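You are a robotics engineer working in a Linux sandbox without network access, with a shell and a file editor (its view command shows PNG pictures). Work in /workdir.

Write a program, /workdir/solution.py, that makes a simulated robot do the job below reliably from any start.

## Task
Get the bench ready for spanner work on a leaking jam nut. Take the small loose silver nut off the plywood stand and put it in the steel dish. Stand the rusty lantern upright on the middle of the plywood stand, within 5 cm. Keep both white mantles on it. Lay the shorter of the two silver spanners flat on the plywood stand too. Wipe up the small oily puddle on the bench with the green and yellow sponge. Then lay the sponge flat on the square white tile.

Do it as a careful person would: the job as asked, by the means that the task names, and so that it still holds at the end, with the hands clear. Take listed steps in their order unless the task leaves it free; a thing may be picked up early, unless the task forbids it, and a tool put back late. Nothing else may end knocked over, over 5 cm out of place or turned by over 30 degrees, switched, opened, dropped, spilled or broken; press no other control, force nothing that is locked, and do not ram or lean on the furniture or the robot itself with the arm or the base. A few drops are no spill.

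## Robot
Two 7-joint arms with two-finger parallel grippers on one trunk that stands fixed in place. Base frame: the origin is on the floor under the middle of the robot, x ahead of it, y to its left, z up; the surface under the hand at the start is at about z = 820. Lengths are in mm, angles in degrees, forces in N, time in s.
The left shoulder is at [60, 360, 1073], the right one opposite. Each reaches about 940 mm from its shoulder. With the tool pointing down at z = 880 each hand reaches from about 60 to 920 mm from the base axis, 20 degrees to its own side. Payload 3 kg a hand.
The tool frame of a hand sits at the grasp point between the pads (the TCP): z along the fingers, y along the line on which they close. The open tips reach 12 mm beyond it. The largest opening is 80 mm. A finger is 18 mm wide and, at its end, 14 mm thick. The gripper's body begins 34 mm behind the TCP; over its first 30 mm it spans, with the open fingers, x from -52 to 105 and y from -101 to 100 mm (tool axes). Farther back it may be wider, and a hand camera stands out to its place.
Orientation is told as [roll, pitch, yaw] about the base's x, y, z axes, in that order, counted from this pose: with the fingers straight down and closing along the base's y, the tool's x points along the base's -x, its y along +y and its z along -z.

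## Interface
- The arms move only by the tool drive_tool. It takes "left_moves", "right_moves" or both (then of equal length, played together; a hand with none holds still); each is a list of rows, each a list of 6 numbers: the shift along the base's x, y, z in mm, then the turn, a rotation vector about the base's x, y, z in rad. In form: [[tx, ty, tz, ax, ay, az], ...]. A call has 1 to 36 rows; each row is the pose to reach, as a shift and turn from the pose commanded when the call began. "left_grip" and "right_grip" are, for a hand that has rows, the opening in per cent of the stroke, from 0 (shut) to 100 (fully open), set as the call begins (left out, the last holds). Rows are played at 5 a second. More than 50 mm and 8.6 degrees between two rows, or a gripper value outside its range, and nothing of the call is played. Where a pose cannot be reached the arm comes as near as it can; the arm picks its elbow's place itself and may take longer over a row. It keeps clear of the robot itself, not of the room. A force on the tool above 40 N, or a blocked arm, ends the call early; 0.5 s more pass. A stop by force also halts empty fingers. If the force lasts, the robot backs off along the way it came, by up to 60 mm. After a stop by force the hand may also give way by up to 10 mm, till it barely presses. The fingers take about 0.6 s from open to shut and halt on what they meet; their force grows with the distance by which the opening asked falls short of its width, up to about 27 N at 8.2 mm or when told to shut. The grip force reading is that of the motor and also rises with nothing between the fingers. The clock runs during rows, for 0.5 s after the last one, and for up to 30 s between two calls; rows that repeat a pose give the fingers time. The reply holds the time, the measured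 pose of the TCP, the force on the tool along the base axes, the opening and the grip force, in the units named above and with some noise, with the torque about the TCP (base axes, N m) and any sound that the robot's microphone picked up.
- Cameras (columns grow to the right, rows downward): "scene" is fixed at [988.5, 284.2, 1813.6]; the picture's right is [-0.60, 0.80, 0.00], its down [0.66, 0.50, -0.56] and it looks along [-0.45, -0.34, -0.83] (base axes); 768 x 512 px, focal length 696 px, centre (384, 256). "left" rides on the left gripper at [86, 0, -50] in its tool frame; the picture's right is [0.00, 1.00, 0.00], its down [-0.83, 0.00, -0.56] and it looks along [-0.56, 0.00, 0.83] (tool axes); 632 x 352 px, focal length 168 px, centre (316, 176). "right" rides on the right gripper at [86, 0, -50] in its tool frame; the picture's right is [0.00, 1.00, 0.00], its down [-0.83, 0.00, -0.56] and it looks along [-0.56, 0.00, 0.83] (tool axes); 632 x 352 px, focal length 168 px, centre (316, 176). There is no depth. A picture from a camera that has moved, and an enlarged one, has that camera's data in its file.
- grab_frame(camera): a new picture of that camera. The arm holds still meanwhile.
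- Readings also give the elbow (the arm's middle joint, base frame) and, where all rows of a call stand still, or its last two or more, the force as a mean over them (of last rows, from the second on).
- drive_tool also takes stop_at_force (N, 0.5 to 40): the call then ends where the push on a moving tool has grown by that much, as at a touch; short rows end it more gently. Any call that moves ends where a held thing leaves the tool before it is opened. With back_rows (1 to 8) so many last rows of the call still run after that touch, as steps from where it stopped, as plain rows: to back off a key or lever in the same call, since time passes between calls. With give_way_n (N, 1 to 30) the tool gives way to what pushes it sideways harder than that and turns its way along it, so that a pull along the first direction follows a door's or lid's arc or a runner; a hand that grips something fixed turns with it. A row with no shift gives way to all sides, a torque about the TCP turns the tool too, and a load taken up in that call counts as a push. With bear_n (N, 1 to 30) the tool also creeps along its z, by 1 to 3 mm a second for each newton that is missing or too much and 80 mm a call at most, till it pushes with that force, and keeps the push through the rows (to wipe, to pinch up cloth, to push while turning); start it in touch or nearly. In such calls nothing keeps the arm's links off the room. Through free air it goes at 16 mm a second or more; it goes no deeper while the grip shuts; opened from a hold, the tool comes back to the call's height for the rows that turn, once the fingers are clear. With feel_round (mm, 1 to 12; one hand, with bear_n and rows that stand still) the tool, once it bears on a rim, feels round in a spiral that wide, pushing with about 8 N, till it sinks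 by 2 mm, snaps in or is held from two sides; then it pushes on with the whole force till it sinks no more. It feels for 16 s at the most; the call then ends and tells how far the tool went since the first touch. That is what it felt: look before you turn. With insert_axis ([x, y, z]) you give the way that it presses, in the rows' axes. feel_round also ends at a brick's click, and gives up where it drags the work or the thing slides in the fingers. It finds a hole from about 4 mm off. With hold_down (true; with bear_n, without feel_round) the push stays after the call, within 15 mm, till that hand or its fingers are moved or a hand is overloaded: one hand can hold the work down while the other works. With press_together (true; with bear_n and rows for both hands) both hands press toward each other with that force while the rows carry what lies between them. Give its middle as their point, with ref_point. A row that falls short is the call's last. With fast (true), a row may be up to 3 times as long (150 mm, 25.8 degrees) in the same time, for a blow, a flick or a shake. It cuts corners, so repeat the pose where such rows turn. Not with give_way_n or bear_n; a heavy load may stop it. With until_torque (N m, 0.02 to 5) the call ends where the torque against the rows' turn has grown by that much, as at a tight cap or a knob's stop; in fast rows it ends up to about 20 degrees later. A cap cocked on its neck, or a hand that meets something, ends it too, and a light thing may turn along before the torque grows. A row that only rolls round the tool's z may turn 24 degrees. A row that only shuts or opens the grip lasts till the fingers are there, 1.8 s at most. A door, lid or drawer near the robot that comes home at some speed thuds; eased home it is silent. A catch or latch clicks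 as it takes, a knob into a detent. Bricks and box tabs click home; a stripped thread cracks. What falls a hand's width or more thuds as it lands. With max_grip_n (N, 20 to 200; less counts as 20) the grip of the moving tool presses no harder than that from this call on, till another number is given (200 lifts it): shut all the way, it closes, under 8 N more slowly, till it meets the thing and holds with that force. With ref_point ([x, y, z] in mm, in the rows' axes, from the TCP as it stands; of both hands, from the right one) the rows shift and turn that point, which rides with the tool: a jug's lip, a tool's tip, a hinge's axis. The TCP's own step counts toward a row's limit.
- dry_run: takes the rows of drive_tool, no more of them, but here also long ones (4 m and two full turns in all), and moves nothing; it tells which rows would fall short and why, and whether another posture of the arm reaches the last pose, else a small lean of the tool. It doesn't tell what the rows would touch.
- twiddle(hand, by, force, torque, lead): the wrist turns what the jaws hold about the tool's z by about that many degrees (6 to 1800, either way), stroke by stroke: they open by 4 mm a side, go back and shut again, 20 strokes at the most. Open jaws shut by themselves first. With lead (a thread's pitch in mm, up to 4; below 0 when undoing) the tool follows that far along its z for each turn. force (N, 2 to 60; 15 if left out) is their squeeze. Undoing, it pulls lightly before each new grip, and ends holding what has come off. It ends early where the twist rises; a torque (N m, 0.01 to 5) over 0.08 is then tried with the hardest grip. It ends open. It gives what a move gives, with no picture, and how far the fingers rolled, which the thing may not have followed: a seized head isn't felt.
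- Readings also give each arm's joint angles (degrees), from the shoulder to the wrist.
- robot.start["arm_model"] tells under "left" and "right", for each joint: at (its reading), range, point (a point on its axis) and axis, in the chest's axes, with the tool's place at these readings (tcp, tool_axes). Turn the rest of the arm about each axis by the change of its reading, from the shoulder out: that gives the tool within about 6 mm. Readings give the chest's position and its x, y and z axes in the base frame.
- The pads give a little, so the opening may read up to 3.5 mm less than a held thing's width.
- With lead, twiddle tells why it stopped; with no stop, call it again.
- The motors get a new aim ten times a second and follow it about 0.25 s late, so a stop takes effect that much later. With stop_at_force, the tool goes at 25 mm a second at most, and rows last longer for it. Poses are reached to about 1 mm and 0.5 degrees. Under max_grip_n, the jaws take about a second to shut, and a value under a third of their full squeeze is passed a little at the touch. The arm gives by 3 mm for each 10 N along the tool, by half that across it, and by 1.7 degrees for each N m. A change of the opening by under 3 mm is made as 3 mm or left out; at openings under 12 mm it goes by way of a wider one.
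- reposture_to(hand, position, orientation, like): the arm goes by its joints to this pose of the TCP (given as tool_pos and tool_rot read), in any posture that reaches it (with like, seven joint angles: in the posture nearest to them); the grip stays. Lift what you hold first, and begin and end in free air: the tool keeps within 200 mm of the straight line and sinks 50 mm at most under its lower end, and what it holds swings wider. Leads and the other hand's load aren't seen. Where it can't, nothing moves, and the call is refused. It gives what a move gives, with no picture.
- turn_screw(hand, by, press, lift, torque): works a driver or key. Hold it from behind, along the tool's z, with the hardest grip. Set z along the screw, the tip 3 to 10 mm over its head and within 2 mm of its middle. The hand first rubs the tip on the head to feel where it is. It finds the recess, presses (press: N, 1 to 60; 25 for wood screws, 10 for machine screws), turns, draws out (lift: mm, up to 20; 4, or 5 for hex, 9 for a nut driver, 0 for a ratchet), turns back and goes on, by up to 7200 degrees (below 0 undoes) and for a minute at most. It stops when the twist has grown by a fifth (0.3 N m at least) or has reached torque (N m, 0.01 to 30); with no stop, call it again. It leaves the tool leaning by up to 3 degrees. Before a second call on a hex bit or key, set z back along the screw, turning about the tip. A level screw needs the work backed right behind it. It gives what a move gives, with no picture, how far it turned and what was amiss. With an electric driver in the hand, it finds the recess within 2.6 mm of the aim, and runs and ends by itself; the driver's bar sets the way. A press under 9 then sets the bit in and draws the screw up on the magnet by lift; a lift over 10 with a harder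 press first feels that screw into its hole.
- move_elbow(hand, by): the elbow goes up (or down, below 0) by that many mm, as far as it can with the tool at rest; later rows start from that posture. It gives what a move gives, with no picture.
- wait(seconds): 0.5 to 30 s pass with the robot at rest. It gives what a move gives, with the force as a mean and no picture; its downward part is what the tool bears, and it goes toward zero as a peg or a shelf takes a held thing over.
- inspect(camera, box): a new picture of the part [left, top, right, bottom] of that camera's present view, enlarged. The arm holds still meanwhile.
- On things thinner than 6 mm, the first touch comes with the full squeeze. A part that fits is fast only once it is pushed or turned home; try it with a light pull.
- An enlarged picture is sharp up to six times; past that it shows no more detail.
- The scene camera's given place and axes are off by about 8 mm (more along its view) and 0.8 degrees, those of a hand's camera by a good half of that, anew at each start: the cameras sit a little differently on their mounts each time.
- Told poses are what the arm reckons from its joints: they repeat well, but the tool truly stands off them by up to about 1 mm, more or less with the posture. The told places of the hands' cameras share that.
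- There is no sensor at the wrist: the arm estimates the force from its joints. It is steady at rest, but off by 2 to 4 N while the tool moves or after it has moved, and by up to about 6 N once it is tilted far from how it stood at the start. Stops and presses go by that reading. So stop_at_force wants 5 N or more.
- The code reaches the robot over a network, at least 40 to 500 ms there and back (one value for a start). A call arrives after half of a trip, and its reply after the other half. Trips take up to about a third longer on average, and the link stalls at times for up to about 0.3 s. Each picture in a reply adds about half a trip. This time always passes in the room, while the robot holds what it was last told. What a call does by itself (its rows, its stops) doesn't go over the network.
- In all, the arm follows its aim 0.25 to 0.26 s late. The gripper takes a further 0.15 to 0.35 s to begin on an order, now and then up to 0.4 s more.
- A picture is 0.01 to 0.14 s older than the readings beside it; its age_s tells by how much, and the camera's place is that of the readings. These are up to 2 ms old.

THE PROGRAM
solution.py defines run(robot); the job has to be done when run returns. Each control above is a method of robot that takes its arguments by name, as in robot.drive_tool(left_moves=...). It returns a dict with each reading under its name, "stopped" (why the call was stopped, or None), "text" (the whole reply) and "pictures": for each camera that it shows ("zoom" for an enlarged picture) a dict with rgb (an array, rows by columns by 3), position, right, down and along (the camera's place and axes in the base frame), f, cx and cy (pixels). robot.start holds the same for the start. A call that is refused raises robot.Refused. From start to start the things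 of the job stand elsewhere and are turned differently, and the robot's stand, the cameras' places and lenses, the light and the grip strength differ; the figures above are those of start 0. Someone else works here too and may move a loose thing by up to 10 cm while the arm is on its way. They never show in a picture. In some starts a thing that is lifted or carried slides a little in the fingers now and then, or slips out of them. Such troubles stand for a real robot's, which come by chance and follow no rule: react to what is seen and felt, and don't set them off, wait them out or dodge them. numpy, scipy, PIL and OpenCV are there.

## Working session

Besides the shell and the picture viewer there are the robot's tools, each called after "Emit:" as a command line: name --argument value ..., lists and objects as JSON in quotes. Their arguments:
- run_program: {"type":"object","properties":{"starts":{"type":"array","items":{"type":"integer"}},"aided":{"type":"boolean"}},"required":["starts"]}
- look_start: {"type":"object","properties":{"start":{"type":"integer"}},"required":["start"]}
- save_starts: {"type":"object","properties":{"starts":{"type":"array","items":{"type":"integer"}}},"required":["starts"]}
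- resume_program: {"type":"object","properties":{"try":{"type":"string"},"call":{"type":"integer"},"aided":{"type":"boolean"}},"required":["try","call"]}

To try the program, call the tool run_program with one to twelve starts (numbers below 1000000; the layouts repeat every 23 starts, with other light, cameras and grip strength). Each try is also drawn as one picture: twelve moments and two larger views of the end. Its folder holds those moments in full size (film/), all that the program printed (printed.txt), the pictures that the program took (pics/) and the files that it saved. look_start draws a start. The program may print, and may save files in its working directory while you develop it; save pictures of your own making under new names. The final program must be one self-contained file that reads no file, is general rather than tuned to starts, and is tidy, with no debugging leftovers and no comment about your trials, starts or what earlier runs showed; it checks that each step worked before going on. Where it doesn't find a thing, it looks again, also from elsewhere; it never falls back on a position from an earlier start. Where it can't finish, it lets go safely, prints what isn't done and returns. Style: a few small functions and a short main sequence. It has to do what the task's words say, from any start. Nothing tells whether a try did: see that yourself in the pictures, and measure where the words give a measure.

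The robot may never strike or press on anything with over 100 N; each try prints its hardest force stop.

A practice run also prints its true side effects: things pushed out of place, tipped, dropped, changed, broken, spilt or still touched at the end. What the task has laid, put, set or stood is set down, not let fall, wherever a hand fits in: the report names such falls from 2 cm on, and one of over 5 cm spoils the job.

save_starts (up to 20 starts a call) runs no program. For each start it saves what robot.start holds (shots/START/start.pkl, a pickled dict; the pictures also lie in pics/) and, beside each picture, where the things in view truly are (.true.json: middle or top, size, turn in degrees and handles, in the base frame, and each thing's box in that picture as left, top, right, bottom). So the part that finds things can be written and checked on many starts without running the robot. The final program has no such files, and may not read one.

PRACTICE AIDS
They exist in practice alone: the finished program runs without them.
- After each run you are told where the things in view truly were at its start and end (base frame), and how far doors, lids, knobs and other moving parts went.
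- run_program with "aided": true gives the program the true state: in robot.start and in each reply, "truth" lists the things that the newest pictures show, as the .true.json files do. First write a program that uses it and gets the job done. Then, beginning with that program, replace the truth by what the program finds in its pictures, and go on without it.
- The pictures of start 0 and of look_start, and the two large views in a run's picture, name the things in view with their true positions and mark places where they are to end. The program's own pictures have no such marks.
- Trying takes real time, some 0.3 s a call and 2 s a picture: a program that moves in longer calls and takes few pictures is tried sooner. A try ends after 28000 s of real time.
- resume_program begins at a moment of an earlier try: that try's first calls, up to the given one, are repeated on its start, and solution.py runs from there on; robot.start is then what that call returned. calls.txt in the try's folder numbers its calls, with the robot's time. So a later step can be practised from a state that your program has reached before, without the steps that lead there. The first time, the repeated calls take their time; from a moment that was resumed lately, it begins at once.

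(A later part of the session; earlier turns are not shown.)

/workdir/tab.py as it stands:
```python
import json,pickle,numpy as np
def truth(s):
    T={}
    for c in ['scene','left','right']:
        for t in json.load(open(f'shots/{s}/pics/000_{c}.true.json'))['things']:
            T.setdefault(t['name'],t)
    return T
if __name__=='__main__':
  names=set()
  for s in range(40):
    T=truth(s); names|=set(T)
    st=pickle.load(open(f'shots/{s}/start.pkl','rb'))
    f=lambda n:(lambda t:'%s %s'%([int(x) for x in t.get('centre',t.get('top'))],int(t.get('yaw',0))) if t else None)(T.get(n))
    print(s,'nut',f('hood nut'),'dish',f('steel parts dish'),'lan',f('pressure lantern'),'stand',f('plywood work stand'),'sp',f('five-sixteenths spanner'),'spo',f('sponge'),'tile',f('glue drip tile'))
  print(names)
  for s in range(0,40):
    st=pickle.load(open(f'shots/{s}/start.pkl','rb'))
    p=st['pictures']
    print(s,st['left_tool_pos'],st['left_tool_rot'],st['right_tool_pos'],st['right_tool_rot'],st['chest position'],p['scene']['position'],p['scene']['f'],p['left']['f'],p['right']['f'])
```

```bash
cd /workdir && cat src/d_steps.py && cat src/z_dev.py src/z_drop.py
```

```text
# ---------------------------------------------------------------- the job

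def depthwise(stand):
    """The way across the stand's short side, away from the robot."""
    return nearest_turn(stand.yaw + 90, 0)


def on_stand(stand, further, leftward):
    return stand.pos + further * heading(depthwise(stand)) + leftward * heading(depthwise(stand) + 90)


def along(arm, thing, height, asides, lean=0, back=0, period=180):
    """Poses that face along a thing, the most central and comfortable first."""
    facing = arm.facing(thing.pos)
    yaws = nearest_turn(thing.yaw, facing, period) + period * np.arange(-3, 4)
    yaws = sorted((yaw for yaw in yaws if -125 < yaw - facing < 190), key=lambda y: abs(y - facing))
    return [pose_at(thing.pos + height * UP - back * heading(yaw) + aside * heading(yaw + 90),
                    yaw, lean) for aside in asides for yaw in yaws]


def nut_grasps(arm, nut):
    return [backed(pose_at(nut.pos + 6 * UP, arm.facing(nut.pos) + turn, lean), 7)
            for lean in (0, 10, 20) for turn in (0, -20, 20, -40, 40, -70, 70)]


def over_dish(arm, dish):
    return [pose_at([*dish.pos[:2], DISH_FLOOR + 14], arm.facing(dish.pos) + turn)
            for turn in (0, 40, -40)]


def bring_nut_nearer(cell):
    """The left hand moves the nut into the right one's reach, its forearm beside the lantern."""
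    arm = cell.left
    pose = cell.approach(arm, "nut", nut_grasps)
    arm.swing_elbow(inward=True)
    cell.take(arm, "nut", pose)
    spot = on_stand(cell.known["stand"], -50, -40)
    cell.put(arm, pose_at([*spot[:2], arm.taken_at[2]], arm.facing(spot), pose[4]))
    cell.known["nut"] = Thing(spot)
    arm.swing_elbow(inward=False)


def put_nut_in_dish(cell):
    arm = cell.right
    if not any(map(arm.reaches, nut_grasps(arm, cell.find(arm, "nut")))):
        bring_nut_nearer(cell)
    goal = cell.choose(arm, over_dish(arm, cell.known["dish"]), "dish")
    cell.take(arm, "nut", cell.approach(arm, "nut", nut_grasps))
    # The hand comes down beside the dish, so that the nut is never high above it.
    beside = goal + np.r_[110 * heading(bearing(arm.pose - goal)), 0, 0]
    cell.travel(arm, at_height(beside, CARRY))
    arm.move(raised(beside, 40), step=15)
    cell.put(arm, goal, goal[2] + 40)


def nut_is_in_dish(cell):
    """The dish's floor is smooth, so any fine dark detail on it is the nut."""
    floor = cell.approach(cell.right, "dish", over_dish)[:3]
    view = TopView(cell.right.look(floor, 70), floor, 70, DISH_FLOOR + 5)
    return ((view.lighter(6) < -0.25) & (view.radius < 55)).sum() * view.mm ** 2 > 30


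def lantern_spot(cell):
    """Just off the stand's very middle, which leaves the other hand room for the spanner."""
    return on_stand(cell.known["stand"], 13, 21)


def rod_grasps(cell):
    """Slanting at the lantern's centre rod, above the mantles, as low as the gripper allows."""
    def plan(arm, lantern):
        lean = 45 if lantern.pos[0] > 400 else 35
        point = lantern.pos + (ROD_TOP - 31 / np.cos(np.radians(lean))) * UP
        return [backed(pose_at(point, arm.facing(cell.known["stand"].pos), lean), 3)]
    return plan


def stand_lantern(cell):
    arm = cell.left
    pose = cell.approach(arm, "lantern", rod_grasps(cell))
    foot, spot = cell.known["lantern"].pos, lantern_spot(cell)
    arm.set_opening(KINDS["lantern"].reach)
    arm.move(backed(pose, 55), step=20)
    ring = fit_circles(arm.look(foot + RING_TOP * UP, 100), foot, 100, foot[2], RING, 0.35)
    if not ring or apart(ring.pos, foot) > 8:
        raise Setback("the lantern is no longer where it was seen")
    arm.move(pose, step=15)
    arm.grasp("lantern")
    arm.move(at_height(pose, LANTERN_WAY), step=14)
    if not rod_shows(arm.look(arm.pose[:3], 50), arm.pose[:3] + 28 * UP):
        raise Setback("the lantern has slid in the fingers")
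    cell.put(arm, pose + np.r_[spot - foot, 0, 0])
    cell.known["lantern"] = Thing(spot)


def lantern_is_on_stand(cell):
    arm = cell.left
    pose = cell.approach(arm, "lantern", rod_grasps(cell))
    lantern = cell.known["lantern"]
    if lantern.pos[2] != STAND or apart(lantern.pos, lantern_spot(cell)) > 10:
        return False
    for turn in (0, 30, -30):
        # One mantle can hide the other.
        cell.travel(arm, backed(pose + [0, 0, 0, turn, 0], HOVER))
        cell.mantles_on = count_mantles(arm.look(lantern.pos + 200 * UP, 70), lantern) > 1
        if cell.mantles_on:
            break
    return True


def spanner_grasps(arm, spanner):
    return along(arm, spanner, 13, (0, 10, -10, 20, -20, 30, -30), back=GRIP_BACK)


def spanner_rests(cell, middle, yaw, margin):
    """Whether a spanner lying so is that far inside the stand's edge and off the lantern."""
    length = middle + np.linspace(-66, 66, 7)[:, None] * heading(yaw)
    return (outside(cell.known["stand"], length).max() < -margin
            and min(apart(point, cell.known["lantern"].pos) for point in length) > 75 + margin)


def lay_spanner(cell):
    arm, stand = cell.right, cell.known["stand"]
    cell.find(arm, "spanner")
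    cell.take(arm, "spanner", cell.approach(arm, "spanner", spanner_grasps))
    spots = [on_stand(stand, *offset) for offset in product(range(-70, 0, 4), range(-130, -90, 4))]
    poses = [pose_at(spot + 14 * UP - GRIP_BACK * heading(yaw), yaw)
             for spot in spots for yaw in depthwise(stand) + np.arange(10, 50, 4)
             if spanner_rests(cell, spot, yaw, 21)]
    cell.put(arm, cell.choose(arm, poses, ample=24))
    cell.known["spanner"] = Thing(arm.pose[:3] * [1, 1, 0] + STAND * UP
                                  + GRIP_BACK * heading(arm.pose[3]), arm.pose[3])


def spanner_is_on_stand(cell):
    arm, spanner = cell.right, cell.known.get("spanner")
    spanner = spanner and cell.see(arm, "spanner", spanner.pos, 110) or cell.find(arm, "spanner")
    return spanner.pos[2] == STAND and spanner_rests(cell, spanner.pos, spanner.yaw, 4)


def sponge_grasps(lean):
    return lambda arm, sponge: along(arm, sponge, 22, (0, 6, -6), lean)


def over_tile(lean):
    """Square with the tile if there is room for that, else at any angle."""
    return lambda arm, tile: (along(arm, tile, 22, (0, 10, -10), lean, period=90)
                              + along(arm, tile, 22, (0, 10, -10), lean, period=22.5))


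def take_sponge(cell):
    """Pick up the sponge, with the fingers leaning as much as reaching the tile will need."""
    arm = cell.right
    if arm.holds():
        return
    tile = cell.known.get("tile") or cell.find(arm, "tile")
    lean = next((lean for lean in (0, 8) if arm.reaches(over_tile(lean)(arm, tile)[0], 220)), 16)
    cell.find(arm, "sponge")
    cell.take(arm, "sponge", cell.approach(arm, "sponge", sponge_grasps(lean)))


def over_puddle(cell, puddle, lean=0):
    return pose_at(puddle.pos + 21 * UP, depthwise(cell.known["stand"]), lean)


def wipe_puddle(cell):
    arm = cell.right
    if not cell.spill:
        cell.find(arm, "puddle")
    take_sponge(cell)
    if not cell.spill:
        cell.approach(arm, "puddle", lambda arm, puddle: [over_puddle(cell, puddle)], 230)
        cell.spill = cell.known["puddle"]
    middle = over_puddle(cell, cell.spill, arm.taken_at[4])
    sweep = (cell.spill.size[0] / 2 + 32) * heading(middle[3] + 90)
    ends = [middle + np.r_[lane * heading(middle[3]) + side * sweep, 0, 0]
            for lane in (-10, 0, 10) for side in (-1, 1)]
    if cell.clearance(arm, np.array(ends)) < 5:
        raise Setback("there is no room to wipe")
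    cell.travel(arm, raised(ends[0], 45))
    arm.lower(ends[0], slack=15)
    for end in ends[1:] + ends[:1]:
        # Pressing on is safe only while the sponge still keeps the fingertips off the bench.
        press = {"bear_n": 6} if arm.pose[2] > BENCH + 18 else {}
        arm.move(at_height(end, arm.pose[2]), step=16, **press)
    arm.move(raised(arm.pose, 70), step=20)
    cell.wiped = True


def puddle_is_gone(cell):
    if not cell.wiped:
        return False
    cell.travel(cell.right, backed(over_puddle(cell, cell.spill), 230))
    rest = cell.see(cell.right, "puddle", cell.spill.pos, 80)
    return rest is None or outside(cell.spill, rest.pos) > 15


def lay_sponge(cell):
    arm = cell.right
    take_sponge(cell)
    cell.put(arm, cell.approach(arm, "tile", over_tile(arm.taken_at[4]), 220))


def sponge_is_on_tile(cell):
    """The sponge lies flat in the middle of the tile, whose white shows on both sides of it."""
    arm, tile = cell.right, cell.known["tile"]
    pic = arm.look(tile.pos, 110)
    sponge = see_sponge(pic, tile.pos, 110)
    view = TopView(pic, tile.pos, 110, TILE_TOP)
    gap, shows = outside(tile, view.points), white(view, 0.45)
    return (bool(sponge) and apart(sponge.pos, tile.pos) < 20
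            and shows[gap < 0].mean() > 0.04 and shows[(gap > 5) & (gap < 25)].mean() < 0.08)


STEPS = [("put the nut in the dish", put_nut_in_dish, nut_is_in_dish),
         ("stand the lantern on the plywood stand", stand_lantern, lantern_is_on_stand),
         ("lay the short spanner on the plywood stand", lay_spanner, spanner_is_on_stand),
         ("wipe up the puddle", wipe_puddle, puddle_is_gone),
         ("lay the sponge on the tile", lay_sponge, sponge_is_on_tile)]


def survey(cell):
    """Get both hands up and find what they have to keep clear of."""
    for arm in (cell.left, cell.right):
        arm.move(raised(arm.pose, 40))
    cell.find(cell.left, "lantern")
    cell.find(cell.right, "dish")
    cell.find(cell.right, "stand")


def accomplish(cell, step, check):
    """Try a step until its check passes; returns whether it did."""
    for _ in range(8):
        for action in (step, check):
            try:
                if action(cell):
                    return True
            except (Setback, cell.left.robot.Refused) as trouble:
                print("Setback:", trouble)
                with suppress(Setback, cell.left.robot.Refused):
                    cell.let_go()
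    return False


def run(robot):
    cell = Workcell(robot)
    to_do = list(STEPS)
    if accomplish(cell, survey, lambda cell: "stand" in cell.known):
        while to_do and accomplish(cell, *to_do[0][1:]):
            to_do.pop(0)
    with suppress(Setback, robot.Refused):
        cell.let_go()
        cell.travel(cell.right, REST["right"])
    undone = [step[0] for step in to_do] + ["keep both mantles on the lantern"] * (not cell.mantles_on)
    print("Not done: " + "; ".join(undone) if undone else "The job is done.")


# ---------------------------------------------------------------- dev logging
import time as _t, traceback as _tb, pickle as _pk
SCORES = []
_LOG = open("log.txt", "w"); _CLK = [0.0]; _PICS = []
def _log(*a): print("%6.1f" % _CLK[0], *a, file=_LOG, flush=True)
def _f(p): return "[" + " ".join("%.1f" % x for x in p) + "]"
_read = Arm.read
def _read2(self, reply):
    _read(self, reply); _CLK[0] = reply.get("clock", _CLK[0]); self.reply = reply
Arm.read = _read2
_drive = Arm.drive
def _drive2(self, rows, **o):
    s = _drive(self, rows, **o); r = self.reply
    _log(self.side[0], "n%d" % len(rows), o or "", _f(self.pose), "op %.1f gf %.1f" % (self.opening, r[self.side + "_grip_force"]), "F", _f(r[self.side + "_force"]), "el", _f(self.elbow), (s or "")[:150], {k: v for k, v in r.items() if "sound" in k or "hear" in k or "micro" in k} or "")
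    return s
Arm.drive = _drive2
_look = Arm.look
def _look2(self, c, h):
    p = _look(self, c, h); _PICS.append((p, c, h)); _log("  look", len(_PICS) - 1, self.side, _f(c), h); return p
Arm.look = _look2
def _wrap(name):
    fn = globals()[name]
    def w(*a):
        n = len(SCORES); t = _t.time(); r = fn(*a)
        _log("  ", name, (_f(r.pos) + " yaw %.1f %s" % (r.yaw, _f(r.size or []))) if isinstance(r, Thing) else r, np.round(SCORES[n:n + 8], 2), "%.1fs" % (_t.time() - t)); return r
    globals()[name] = w; return w
for _k in KINDS: KINDS[_k] = KINDS[_k]._replace(see=_wrap("see_" + _k))
_wrap("count_mantles"); _wrap("rod_shows")
STEPS[:] = [(a, _wrap(b.__name__), _wrap(c.__name__)) for a, b, c in STEPS]
_choose = Workcell.choose
def _choose2(self, arm, poses, ignore=None, *k, **kk):
    p = _choose(self, arm, poses, ignore, *k, **kk); _log("  choose", len(poses), _f(p), "room %.0f" % self.clearance(arm, np.linspace(p, raised(p, 60), 3), HAND, ignore)); return p
Workcell.choose = _choose2
_init = Setback.__init__
def _init2(self, *a): _init(self, *a); _log("SETBACK", *a)
Setback.__init__ = _init2
_run = run
def run(robot):
    try: _run(robot)
    finally: _pk.dump(_PICS, open("looks.pkl", "wb"))


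# ---- practice only: let a carried thing fall on the way
import random as _r
_r.seed(int(_t.time() * 1000))
_move = Arm.move
def _move2(self, goal, step=45.0, **o):
    way = np.linalg.norm((goal - self.pose)[:2])
    if DROPS.get(self.held, 0) > 0 and way > 120 and self.side == "right":
        DROPS[self.held] -= 1
        n = max(4, int(way / step * np.pi / 2) + 1)
        shares = (1 - np.cos(np.linspace(0, np.pi, n + 1)[1:])) / 2
        poses = self.pose + shares[:, None] * (goal - self.pose)
        k = int(np.searchsorted(shares, _r.uniform(*DROP_AT)))
        self.play(poses[:k + 1])
        self.play(poses[k:k + 3], right_grip=min(100, (self.opening + 25) / 0.8))
        _log("DROPPED at", _f(self.pose))
        raise Setback("dropped on purpose")
    return _move(self, goal, step, **o)
Arm.move = _move2
```

```bash
cd /workdir && cat src/b_vision.py
```

```text
# ---------------------------------------------------------------- seeing

def project(pic, points):
    """Picture columns and rows of points; far outside the picture for points behind the lens."""
    ray = points - pic["position"]
    scale = pic["f"] / np.maximum(ray @ pic["along"], 1e-3)
    return pic["cx"] + scale * (ray @ pic["right"]), pic["cy"] + scale * (ray @ pic["down"])


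def calibrate(pic, tcp, axes):
    """A hand camera's offset from its told place (tool axes) and its colour for neutral grey.

    Both come from the open fingers, where the black pads meet the grey metal.
    """
    colours = np.log(cv2.GaussianBlur(pic["rgb"].astype(np.float32), (0, 0), 0.8) + 4)
    run = np.linspace(0.08, 0.92, 10)
    seam = np.array([[9, 48.7, 10 - 15 * t] for t in run] + [[9 - 18 * t, 48.7, -5] for t in run])

    def sample(channel, outward, offsets):
        points = np.array([(seam + [0, outward, 0]) * [1, side, 1] for side in (-1, 1)])
        u, v = project(pic, tcp + (points - offsets[:, None, None]) @ axes.T)
        return map_coordinates(colours[..., channel], [v - 0.5, u - 0.5], order=1)

    offset = np.zeros(3)
    for span, step in ((19.5, 1.5), (1.5, 0.25)):
        trials = offset + np.array(list(product(np.arange(-span, span + 0.01, step), repeat=3)))
        contrast = (sample(1, 1, trials) - sample(1, -1, trials)).sum(1)
        offset = trials[np.sqrt(contrast.clip(0)).mean(1).argmax()]
    grey = np.array([np.median(sample(channel, 2.8, offset[None])) for channel in range(3)])
    return offset, grey - grey[1]


class TopView:
    """A picture redrawn as the level plane at height z would look from straight above."""

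    def __init__(self, pic, centre, half, z):
        self.mm = float(np.clip(half / 180, 0.4, 2.0))
        steps = np.arange(-half, half, self.mm)
        self.points = np.stack(
            np.meshgrid(centre[0] + steps, centre[1] + steps, [z], indexing="ij"), -1)[:, :, 0]
        u, v = project(pic, self.points)
        rows, columns = pic["rgb"].shape[:2]
        self.seen = (u > 1) & (u < columns - 1) & (v > 1) & (v < rows - 1)
        self.seen &= ~self.behind_hand(pic)
        self.radius = np.hypot(*np.meshgrid(steps, steps))
        rgb = cv2.remap(cv2.GaussianBlur(pic["rgb"].astype(np.float32), (0, 0), 0.6),
                        np.float32(u.clip(0, columns) - 0.5), np.float32(v.clip(0, rows) - 0.5),
                        cv2.INTER_LINEAR, borderMode=cv2.BORDER_REPLICATE)
        colour = np.float32(np.log(rgb + 4) - pic["grey"])
        self.light = colour[..., 1].copy()
        self.red, self.blue = colour[..., 0] - self.light, colour[..., 2] - self.light

    def behind_hand(self, pic):
        x, y, z = np.moveaxis((self.points - pic["position"]) @ pic["axes"], -1, 0)
        between_fingers = (-x * (pic["opening"] / 2 - 3) > 100 * np.abs(y)) & (z > -0.45 * x)
        return (z < -0.95 * x) & ~between_fingers

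    def morph(self, mask, operation, size):
        width = 2 * int(size / self.mm / 2) + 1
        disc = cv2.getStructuringElement(cv2.MORPH_ELLIPSE, (width, width))
        return cv2.morphologyEx(np.uint8(mask & self.seen), operation, disc) > 0

    def lighter(self, size):
        """By how much each point is lighter than the ground within about size of it."""
        shrink = max(1, int(size / self.mm / 15))
        coarse = np.uint8(self.light[::shrink, ::shrink].clip(0, 6) * 42)
        ground = cv2.medianBlur(coarse, 2 * int(size / self.mm / shrink) + 1) / np.float32(42)
        return self.light - cv2.resize(ground, self.light.shape[::-1])

    def patches(self, mask):
        """The connected patches of a mask as rectangles, the largest first."""
        count, labels, stats, _ = cv2.connectedComponentsWithStats(np.uint8(mask & self.seen))
        for label in 1 + np.argsort(-stats[1:count, cv2.CC_STAT_AREA]):
            yield enclose(self.points[labels == label])


def enclose(points):
    centre, size, yaw = cv2.minAreaRect(np.float32(points[:, :2]))
    return Thing(np.array([*centre, points[0, 2]]), yaw if size[0] >= size[1] else yaw + 90,
                 (max(size), min(size)))


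def correlate(image, kernel):
    return cv2.filter2D(np.float32(image), -1, np.float32(kernel), borderType=cv2.BORDER_CONSTANT)


def best_place(points, score):
    """The top of a score map and the middle of the points that come near it."""
    near = points[score >= score.max() - 0.01]
    peak = points[np.unravel_index(score.argmax(), score.shape)]
    return float(score.max()), near[np.linalg.norm(near - peak, axis=-1) < 12].mean(0)


def fit_box(view, mask, size, foot, least):
    """The rectangle of that size which the mask fills and stops around, if it scores enough."""
    reach = int((np.hypot(*size) / 2 + 14) / view.mm)

    def trial(part, yaw):
        mm = view.mm * part[0].step
        steps = np.arange(-(reach // part[0].step), reach // part[0].step + 1) * mm
        grid = np.stack(np.meshgrid(steps, steps, [0], indexing="ij"), -1)[:, :, 0]
        gap = outside(Thing(np.zeros(3), yaw, size), grid)
        body, rim = (0.5 - gap / mm).clip(0, 1), (gap > 2) & (gap < 12)
        ends = rim & (np.abs(grid @ heading(yaw + 90)) < size[1] / 2)
        kernel = body / body.sum() - 0.8 * rim / rim.sum() - 0.5 * ends / ends.sum()
        filled = np.where(view.seen, mask, 0.4)[part]
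        return (*best_place(view.points[part], correlate(filled, kernel)), yaw)

    coarse = (slice(0, None, max(1, int(min(size[1] / 4, 6) / view.mm))),) * 2
    _, place, yaw = max((trial(coarse, yaw) for yaw in range(0, 180, 6)), key=lambda t: t[0])
    cell = ((place - view.points[0, 0])[:2] / view.mm).astype(int)
    fine = tuple(slice(max(0, i - reach - 10), i + reach + 10, 1) for i in cell)
    score, place, yaw = max((trial(fine, yaw + turn) for turn in range(-4, 5)), key=lambda t: t[0])
    SCORES.append(score)
    return Thing(np.array([*place[:2], foot]), yaw, size) if score > least else None


def fit_circles(pic, centre, half, foot, circles, least):
    """The upright round thing whose edges follow these (radius, height) circles, if any does."""
    score = 0
    for radius, height in circles:
        view = TopView(pic, centre, half, foot + height)
        blur = max(view.mm, 0.5) / view.mm
        layers = cv2.GaussianBlur(np.dstack([view.light, 1.5 * (view.red - view.blue)]),
                                  (0, 0), 0.7 * blur)
        slope = np.gradient(layers, axis=0) + 1j * np.gradient(layers, axis=1)
        edge = view.seen * (slope ** 2).sum(-1) / ((np.abs(slope) ** 2).sum(-1) + 0.03 ** 2)
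        steps = np.arange(-int(radius / view.mm) - 5, int(radius / view.mm) + 6)
        spoke = steps[:, None] + 1j * steps
        ring = np.exp(-0.5 * ((np.abs(spoke) - radius / view.mm) / blur) ** 2)
        ring = ring / ring.sum() * np.exp(2j * np.angle(spoke)) / len(circles)
        score = score + correlate(edge.real, ring.real) + correlate(edge.imag, ring.imag)
    score, place = best_place(view.points, score)
    SCORES.append(score)
    return Thing(np.array([*place[:2], foot])) if score > least else None


def wood(view):
    return (view.red > 0.15) & (view.blue < -0.14) & (view.blue > -0.42) & view.seen


def silver(view, foot):
    """Bare metal: grey within the plywood's outline, or light and grey on the dark bench."""
    grey = view.red - view.blue < 0.28
    if foot == BENCH:
        return grey & (view.lighter(30) > 0.3)
    outlines, _ = cv2.findContours(np.uint8(view.morph(wood(view), cv2.MORPH_OPEN, 8)),
                                   cv2.RETR_EXTERNAL, cv2.CHAIN_APPROX_SIMPLE)
    board = np.zeros(grey.shape, np.uint8)
    if outlines:
        cv2.fillConvexPoly(board, cv2.convexHull(max(outlines, key=cv2.contourArea)), 1)
    return grey & view.morph(board > 0, cv2.MORPH_ERODE, 5)


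def green(view):
    return (view.red < -0.2) & (view.red < view.blue + 0.1)


def white(view, by):
    return (np.abs(view.red) < 0.1) & (view.blue > -0.13) & (view.lighter(150) > by)


def see_stand(pic, centre, half):
    view = TopView(pic, centre, half, STAND)
    mask = wood(view)
    if mask.any():
        mask &= view.light > np.median(view.light[mask]) - 0.3
    return fit_box(view, view.morph(mask, cv2.MORPH_CLOSE, 20), STAND_SIZE, STAND, 0.9)


def see_nut(pic, centre, half):
    for foot in (STAND, BENCH):
        view = TopView(pic, centre, half, foot + 5)
        for patch in view.patches(view.morph(silver(view, foot), cv2.MORPH_CLOSE, 8)):
            whole = np.abs(patch.pos - centre)[:2].max() < half - 22
            if whole and patch.size[0] < 40 and patch.size[1] > 9:
                nut = fit_circles(pic, patch.pos, 25, foot, [(9.2, 1), (7.9, 10)], 0.33)
                if nut:
                    return nut
    return None


def see_dish(pic, centre, half):
    return fit_circles(pic, centre, half, BENCH, [(74.5, 42), (62.5, 14)], 0.52)


def see_lantern(pic, centre, half):
    for foot in (BENCH, STAND):
        lantern = fit_circles(pic, centre, half, foot, RING, 0.48)
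        if lantern:
            return lantern
    return None


def rod_shows(pic, point):
    """Whether the lantern's dark rod stands out against the room at that point."""
    u, v = project(pic, point + np.linspace(-9, 9, 37)[:, None] * pic["right"])
    light = map_coordinates(pic["rgb"].mean(-1), [v, u], order=1, mode="nearest")
    SCORES.append(light.min() / light.max())
    return light.min() < 0.3 * light.max()


def count_mantles(pic, lantern):
    view = TopView(pic, lantern.pos, 60, lantern.pos[2] + RING_TOP - 40)
    inside = view.radius < 42
    mask = inside & (view.red - view.blue < 0.08)
    mask &= view.light > np.percentile(view.light[inside], 90) - 0.7
    mask = view.morph(view.morph(mask, cv2.MORPH_CLOSE, 2), cv2.MORPH_OPEN, 9)
    return sum(patch.size[0] > 20 for patch in view.patches(mask))


def see_spanner(pic, centre, half):
    for foot in (BENCH, STAND):
        view = TopView(pic, centre, half, foot + 3)
        # Counting green in makes a steel tube on a green handle too long to pass.
        mask = view.morph(silver(view, foot) | green(view), cv2.MORPH_CLOSE, 6)
        spanner = fit_box(view, mask, (130, 8), foot, 0.68)
        if spanner:
            return spanner
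    return None


def see_sponge(pic, centre, half):
    for foot in (BENCH, STAND):
        view = TopView(pic, centre, half, foot + 32)
        for face in (green(view) & (view.blue < -0.24), (view.red > 0) & (view.blue < -0.6)):
            sponge = fit_box(view, face, (90, 60), foot, 0.7)
            if sponge:
                return sponge
    return None


def see_tile(pic, centre, half):
    view = TopView(pic, centre, half, TILE_TOP)
    fits = (fit_box(view, white(view, by), (90, 90), TILE_TOP, 0.76) for by in (0.8, 0.6, 0.45))
    return next(filter(None, fits), None)


def see_puddle(pic, centre, half):
    view = TopView(pic, centre, half, BENCH)
    red, blue = (cv2.GaussianBlur(c, (0, 0), 1.5 / view.mm) for c in (view.red, view.blue))
    oil = (blue < -0.17) & (blue > -0.5) & (red > -0.04) & (red < 0.11)
    oil &= np.abs(view.lighter(80) + 0.15) < 0.3
    return next(view.patches(view.morph(oil, cv2.MORPH_OPEN, 14)), None)
```

```bash
cd /workdir && ls runs | tail -20; cat off.py t6.py lg.py lk.py edit.py; for s in 2 3 4 7; do echo == $s; cat runs/019_start$s/printed.txt; done
```

```text
018_start208
018_start209
018_start210
018_start211
018_start212
018_start213
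018_start214
018_start215
018_start216
018_start217
018_start218
018_start219
019_start2
019_start3
019_start4
019_start5
019_start6
019_start7
019_start8
019_start9
import re,pickle,numpy as np
SCORES=[]
exec(''.join(open(f'src/{n}.py').read() for n in ('a_head','b_vision','c_motion','d_steps')))
class Rb: start=pickle.load(open('shots/0/start.pkl','rb'))
def mk(): return Workcell(Rb)
from off import *
from tab import truth
# plan every layout offline
for s in range(23):
    T=truth(s); T.update({k:v for k,v in truth(s+23 if s<17 else s).items() if k not in T}); cell=mk(); R,L=cell.right,cell.left
    def th(n,z,**k): t=T[n]; return Thing(np.array([*t.get('centre',t.get('top'))[:2],z],float),t.get('yaw',0),**k)
    K=cell.known; K['stand']=th('plywood work stand',885,size=(340,260)); K['dish']=th('steel parts dish',820); K['lantern']=th('pressure lantern',820); K['lantern'].pos[0]+=10
    nut=th('hood nut',885); out=[]
    def ch(tag,arm,poses,*a):
        try: p=cell.choose(arm,poses,*a)
        except Setback: out.append(tag+' FAIL'); return
        out.append('%s#%d y%+.0f l%.0f r%.0f'%(tag,[q is p for q in poses].index(True),p[3]-arm.facing(p),p[4],cell.clearance(arm,np.linspace(p,raised(p,60),3),HAND,a[0] if a else None))); return p
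    arm=R if any(map(R.reaches,nut_grasps(R,nut))) else L
    ch('nut'+arm.side[0],arm,nut_grasps(arm,nut))
    if arm is L: ch('again',R,nut_grasps(R,Thing(on_stand(K['stand'],-50,-40))))
    K['lantern']=Thing(lantern_spot(cell)); ch('lan',L,rod_grasps(cell)(L,K['lantern']),'lantern',110)
    ch('sp',R,spanner_grasps(R,th('five-sixteenths spanner',820)))
    stand=K['stand']; spots=[on_stand(stand,*o) for o in product(range(-70,0,4),range(-130,-90,4))]
    ch('put',R,[pose_at(spot+14*UP-GRIP_BACK*heading(yaw),yaw) for spot in spots for yaw in depthwise(stand)+np.arange(10,50,4) if spanner_rests(cell,spot,yaw,21)],None,140,24)
    import json
    tile=th('glue drip tile',826); lean=next((l for l in (0,8) if R.reaches(over_tile(l)(R,tile)[0],220)),16)
    ch('spo',R,sponge_grasps(lean)(R,th('sponge',820)._replace(yaw=json.load(open('spyaw.json'))[str(s)])))
    ch('tile',R,over_tile(lean)(R,tile),'tile',220)
    print(s,' | '.join(o for o in out if o[:2] in ('sp','ti')))
import sys,re
# lg.py run from to : compact log
f,a,b=sys.argv[1],float(sys.argv[2]),float(sys.argv[3])
import glob
f=sorted(glob.glob(f'runs/*_start{f}'))[-1] if '_' not in f else 'runs/'+f
for l in open(f+'/log.txt'):
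    try: t=float(l.split()[0])
    except: continue
    if a<=t<=b:
        l=re.sub(r"stopped in row (\d+) \(\w+ hand\): the force on the tool changed.*",r"TOUCH \1",l.rstrip()); l=re.sub(r"; the commanded.*","",l)
        if 'el' not in sys.argv: l=re.sub(r"el \[[^\]]*\]","",l)
        print(re.sub(' +',' ',l).replace("'stop_at_force'","saf")[:170])
import pickle,glob,re
def rd(s): return sorted(glob.glob(f'runs/*_start{s}'))[-1] if '_' not in str(s) else 'runs/'+s
def looks(s): return pickle.load(open(rd(s)+'/looks.pkl','rb'))
def which(s,pat):
    "indices of looks whose next log line matches pat"
    L=open(rd(s)+'/log.txt').read().split('\n'); out=[]; cur=None
    for l in L:
        m=re.search(r'look (\d+)',l)
        if m: cur=int(m.group(1))
        elif cur is not None and re.search(pat,l) and cur not in [o[0] for o in out]: out.append((cur,l))
    return out
def sub(f,*pairs):
    f='/workdir/src/'+f+'.py'; s=open(f).read()
    for a,b in pairs:
        assert s.count(a)==1,(a,s.count(a)); s=s.replace(a,b)
    open(f,'w').write(s)
== 2
Setback: dropped on purpose
Setback: no pose in reach leaves the hand room
Setback: no pose in reach leaves the hand room
Setback: no pose in reach leaves the hand room
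Setback: no pose in reach leaves the hand room
Setback: no pose in reach leaves the hand room
Setback: no pose in reach leaves the hand room
Setback: no pose in reach leaves the hand room
Not done: put the nut in the dish
== 3
Setback: dropped on purpose
Setback: the fingers missed the nut
The job is done.
== 4
Setback: the nut slipped out
Setback: dropped on purpose
The job is done.
== 7
Setback: dropped on purpose
Setback: the fingers missed the nut
Setback: no pose in reach leaves the hand room
Setback: no pose in reach leaves the hand room
Setback: no pose in reach leaves the hand room
Setback: no pose in reach leaves the hand room
Setback: no pose in reach leaves the hand room
Setback: no pose in reach leaves the hand room
Not done: put the nut in the dish
```

```bash
cd /workdir && python lg.py 4 0 400 | cut -c1-220 | head -120
```

```text
 2.0 l n2 [514.0 151.0 1320.9 0.0 0.0] op 80.1 gf 0.0 F [-0.4 1.4 -0.4] 
 3.1 r n2 [476.4 -219.7 1295.5 -0.1 0.0] op 80.1 gf 0.1 F [-1.1 0.1 -1.2] 
 4.8 r n5 [399.4 -330.5 1300.2 0.0 0.0] op 80.1 gf 0.0 F [0.5 1.0 0.5] 
 7.8 l n11 [329.5 420.5 1300.7 -10.1 12.1] op 80.1 gf 0.0 F [-0.8 -0.5 0.1] 
 7.8 look 0 left [540.0 200.0 1063.0] 360
 7.8 see_lantern [502.0 199.0 820.0] yaw 0.0 [] [0.71] 0.2s
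 10.2 r n6 [400.5 -149.2 1330.1 -0.1 -0.0] op 80.1 gf 0.1 F [-0.3 -0.2 0.3] 
 10.2 look 1 right [450.0 -130.0 850.0] 450
 10.2 see_dish [447.3 -360.7 820.0] yaw 0.0 [] [0.62] 0.3s
 10.2 look 2 right [450.0 -130.0 820.0] 450
 10.2 see_stand [745.0 -20.0 885.0] yaw 97.0 [340.0 260.0] [0.9] 0.4s
 10.2 look 3 right [745.0 -20.0 890.0] 210
 10.2 see_nut [684.8 79.7 885.0] yaw 0.0 [] [0.58] 0.1s
 10.2 choose 3 [447.3 -360.7 848.0 -0.1 0.0] room 38
 10.2 choose 21 [684.8 79.7 898.0 35.1 0.0] room 23
 14.5 r n10 [599.3 -20.0 1139.5 -0.1 -0.1] op 80.1 gf 0.0 F [-0.9 3.1 0.7] 
 16.8 r n8 [685.2 79.6 1038.1 35.2 -0.2] op 80.1 gf 0.1 F [-2.1 1.6 2.7] 
 16.8 look 4 right [684.8 79.7 890.0] 60
 16.8 see_nut [685.3 79.8 885.0] yaw 0.0 [] [0.71] 0.1s
 16.8 choose 21 [685.3 79.8 898.0 35.1 0.0] room 23
 18.5 r n1 {'right_grip': 50.0} [685.4 79.6 1037.8 35.1 -0.2] op 40.0 gf 0.0 F [-2.0 1.5 2.6] 
 20.6 r n7 [686.0 79.5 938.5 35.1 0.2] op 40.0 gf 0.0 F [-0.4 2.4 1.7] 
 25.7 r n22 {saf: 6} [684.9 80.1 896.9 35.2 0.2] op 40.0 gf 0.1 F [-2.3 0.8 6.4] 
 26.6 r n1 [684.9 80.1 896.9 35.2 0.2] op 40.0 gf 0.1 F [-0.9 2.0 3.1] 
 27.8 r n1 {'right_grip': 0.0} [684.8 80.2 897.1 35.2 0.1] op 15.6 gf 45.0 F [-0.9 1.7 1.3] stopped in row 1 (right hand): the force on the tool passed its limit at 40 N 
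 29.3 r n4 [684.8 80.4 930.0 35.2 0.2] op 18.7 gf 0.1 F [-0.8 2.5 0.1] 
 29.3 SETBACK the nut slipped out
 30.6 r n1 {'right_grip': 50.0} [684.8 80.5 929.7 35.2 0.2] op 39.6 gf 0.0 F [-0.8 2.5 0.1] 
 32.7 r n7 [684.9 80.0 1040.0 35.2 0.2] op 39.6 gf 0.0 F [-0.9 1.4 0.2] 
 32.7 choose 3 [447.3 -360.7 848.0 -0.1 0.0] room 38
 36.9 r n17 [447.1 -360.1 987.8 0.1 0.0] op 39.6 gf 0.0 F [-0.8 2.3 -0.6] 
 36.9 look 5 right [447.3 -360.7 850.0] 110
 36.9 see_dish [450.1 -360.7 820.0] yaw 0.0 [] [0.76] 0.2s
 36.9 choose 3 [450.1 -360.7 848.0 -0.1 0.0] room 38
 36.9 look 6 right [450.1 -360.7 848.0] 70
 36.9 nut_is_in_dish False [0.76] 10.5s
 41.2 r n14 [400.2 -149.9 1330.3 -0.4 -0.1] op 39.6 gf 0.1 F [-0.3 0.8 0.5] 
 41.2 look 7 right [745.0 -20.0 890.0] 210
 41.2 see_nut [684.4 80.1 885.0] yaw 0.0 [] [0.56] 0.1s
 41.2 choose 3 [450.1 -360.7 848.0 -0.1 0.0] room 38
 41.2 choose 21 [684.4 80.1 898.0 35.2 0.0] room 23
 44.4 r n10 [599.7 -20.1 1139.4 -0.1 -0.0] op 39.6 gf 0.1 F [0.2 1.0 2.5] 
 46.7 r n8 [684.7 80.0 1038.2 35.1 0.1] op 39.6 gf 0.0 F [-0.6 1.4 0.7] 
 46.7 look 8 right [684.4 80.1 890.0] 60
 46.7 see_nut [684.5 80.0 885.0] yaw 0.0 [] [0.72] 0.1s
 46.7 choose 21 [684.5 80.0 898.0 35.2 0.0] room 23
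 49.2 r n7 [684.4 80.1 937.8 35.0 0.0] op 39.6 gf 0.1 F [0.1 2.3 0.7] 
 54.3 r n21 {saf: 6} [684.5 80.2 896.9 35.0 0.0] op 39.6 gf 0.0 F [-0.4 1.8 1.2] TOUCH 21
 55.2 r n1 [684.5 80.1 897.9 35.0 0.0] op 39.6 gf 0.1 F [-0.6 1.8 0.4] 
 56.7 r n1 {'right_grip': 0.0} [684.6 79.5 898.0 35.4 0.0] op 15.4 gf 44.8 F [-0.5 1.8 -0.3] 
 58.2 r n4 [684.9 79.4 930.1 35.4 0.0] op 15.4 gf 45.2 F [-0.5 1.2 -1.0] 
 63.5 r n23 [514.9 -237.6 929.5 2.4 0.0] op 15.4 gf 45.2 F [-0.2 2.8 1.0] 
 64.8 r n3 {'right_grip': 50.49999999999999} [507.2 -253.2 930.6 1.0 -0.0] op 40.5 gf 0.0 F [-1.0 1.7 0.2] 
 64.8 DROPPED at [507.2 -253.2 930.6 1.0 -0.0]
 64.8 SETBACK dropped on purpose
 66.9 r n7 [507.1 -253.3 1041.1 1.0 0.1] op 40.5 gf 0.1 F [-0.7 1.7 -1.0] 
 66.9 choose 3 [450.1 -360.7 848.0 -0.1 0.0] room 38
 68.7 r n5 [450.6 -360.5 987.6 0.3 0.1] op 40.5 gf 0.0 F [0.1 2.9 1.4] 
 68.7 look 9 right [450.1 -360.7 850.0] 110
 68.7 see_dish [450.1 -359.7 820.0] yaw 0.0 [] [0.75] 0.2s
 68.7 choose 3 [450.1 -359.7 848.0 0.0 0.0] room 38
 68.7 look 10 right [450.1 -359.7 848.0] 70
 68.7 nut_is_in_dish False [0.75] 7.4s
 73.1 r n14 [400.4 -149.9 1330.0 -0.1 -0.0] op 40.5 gf 0.0 F [0.3 0.8 0.6] 
 73.1 look 11 right [745.0 -20.0 890.0] 210
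 73.1 see_nut None [] 0.0s
 73.1 look 12 right [337.5 -400.0 825.0] 180.0
 73.1 see_nut None [] 0.1s
 73.1 look 13 right [337.5 -130.0 825.0] 180.0
 73.1 see_nut [228.6 -164.5 820.0] yaw 0.0 [] [0.27 0.35] 0.1s
 73.1 choose 3 [450.1 -359.7 848.0 0.0 0.0] room 38
 73.1 choose 21 [228.6 -164.5 833.0 49.2 0.0] room 23
 77.7 r n13 [227.9 -165.0 972.2 48.9 -0.4] op 40.5 gf 0.1 F [-0.9 1.2 0.8] 
 77.7 look 14 right [228.6 -164.5 825.0] 60
 77.7 see_nut None [] 0.0s
 77.7 look 15 right [228.6 -164.5 825.0] 180
 77.7 see_nut None [] 0.1s
 82.1 r n15 [520.2 -110.3 1290.4 0.4 15.0] op 40.5 gf 0.0 F [-1.0 1.0 0.8] 
 82.1 look 16 right [745.0 -20.0 890.0] 210
 82.1 see_nut None [] 0.0s
 82.1 look 17 right [650.0 -364.0 825.0] 176.0
 82.1 see_nut [517.1 -236.4 820.0] yaw 0.0 [] [0.24 0.61] 0.1s
 82.1 choose 21 [516.4 -235.4 832.9 -54.9 10.0] room 10
 86.3 r n13 [502.4 -215.0 970.8 -55.0 10.1] op 40.5 gf 0.0 F [0.0 3.2 2.1] 
 86.3 look 18 right [517.1 -236.4 825.0] 60
 86.3 see_nut [517.5 -236.2 820.0] yaw 0.0 [] [0.49] 0.1s
 86.3 choose 21 [516.8 -235.2 832.9 -54.9 10.0] room 10
 88.8 r n7 [516.8 -235.0 873.2 -55.0 10.2] op 40.5 gf 0.1 F [-1.0 1.5 0.7] 
 93.3 r n22 {saf: 6} [516.7 -235.2 834.0 -55.0 9.7] op 40.5 gf 0.0 F [-1.3 2.0 3.8] TOUCH 19
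 94.2 r n1 [516.8 -235.4 835.4 -55.0 9.7] op 40.5 gf 0.0 F [-1.6 1.7 3.2] 
 95.5 r n1 {'right_grip': 0.0} [516.8 -235.3 835.4 -55.0 9.7] op 14.7 gf 44.9 F [-1.5 1.9 3.1] 
 98.2 r n10 [516.4 -235.6 929.7 -55.0 9.7] op 14.7 gf 44.6 F [-0.4 2.0 1.0] 
 101.5 r n13 [502.1 -262.9 930.1 -0.0 0.2] op 14.7 gf 44.8 F [0.8 1.9 1.4] 
 103.2 r n5 [501.7 -262.5 888.3 0.4 0.0] op 14.7 gf 45.0 F [-1.5 2.2 0.1] 
 105.6 r n8 [450.1 -359.5 887.7 -0.0 0.2] op 14.7 gf 45.5 F [0.4 2.5 -0.7] 
 109.6 r n21 {saf: 6} [450.3 -360.5 850.6 -0.1 0.0] op 14.7 gf 44.6 F [-1.5 1.0 0.8] TOUCH 17
 110.9 r n1 {'right_grip': 50.0} [450.2 -360.5 850.6 -0.1 0.0] op 39.8 gf 0.1 F [-1.6 1.0 0.6] 
 113.4 r n9 [450.3 -359.8 990.4 -0.1 -0.3] op 39.8 gf 0.3 F [-0.7 1.7 -1.2] 
 113.4 put_nut_in_dish None [0.27 0.35 0.24 0.61 0.49] 81.4s
 113.4 choose 3 [450.1 -359.7 848.0 0.0 0.0] room 38
 113.4 look 19 right [450.1 -359.7 850.0] 110
 113.4 see_dish [450.4 -360.4 820.0] yaw 0.0 [] [0.74] 0.1s
 113.4 choose 3 [450.4 -360.4 848.0 -0.1 0.0] room 38
 113.4 look 20 right [450.4 -360.4 848.0] 70
 113.4 nut_is_in_dish True [0.74] 3.2s
 117.2 r n11 [400.4 -330.1 1299.8 0.1 0.1] op 39.8 gf 0.0 F [-0.9 1.5 -0.1] 
```

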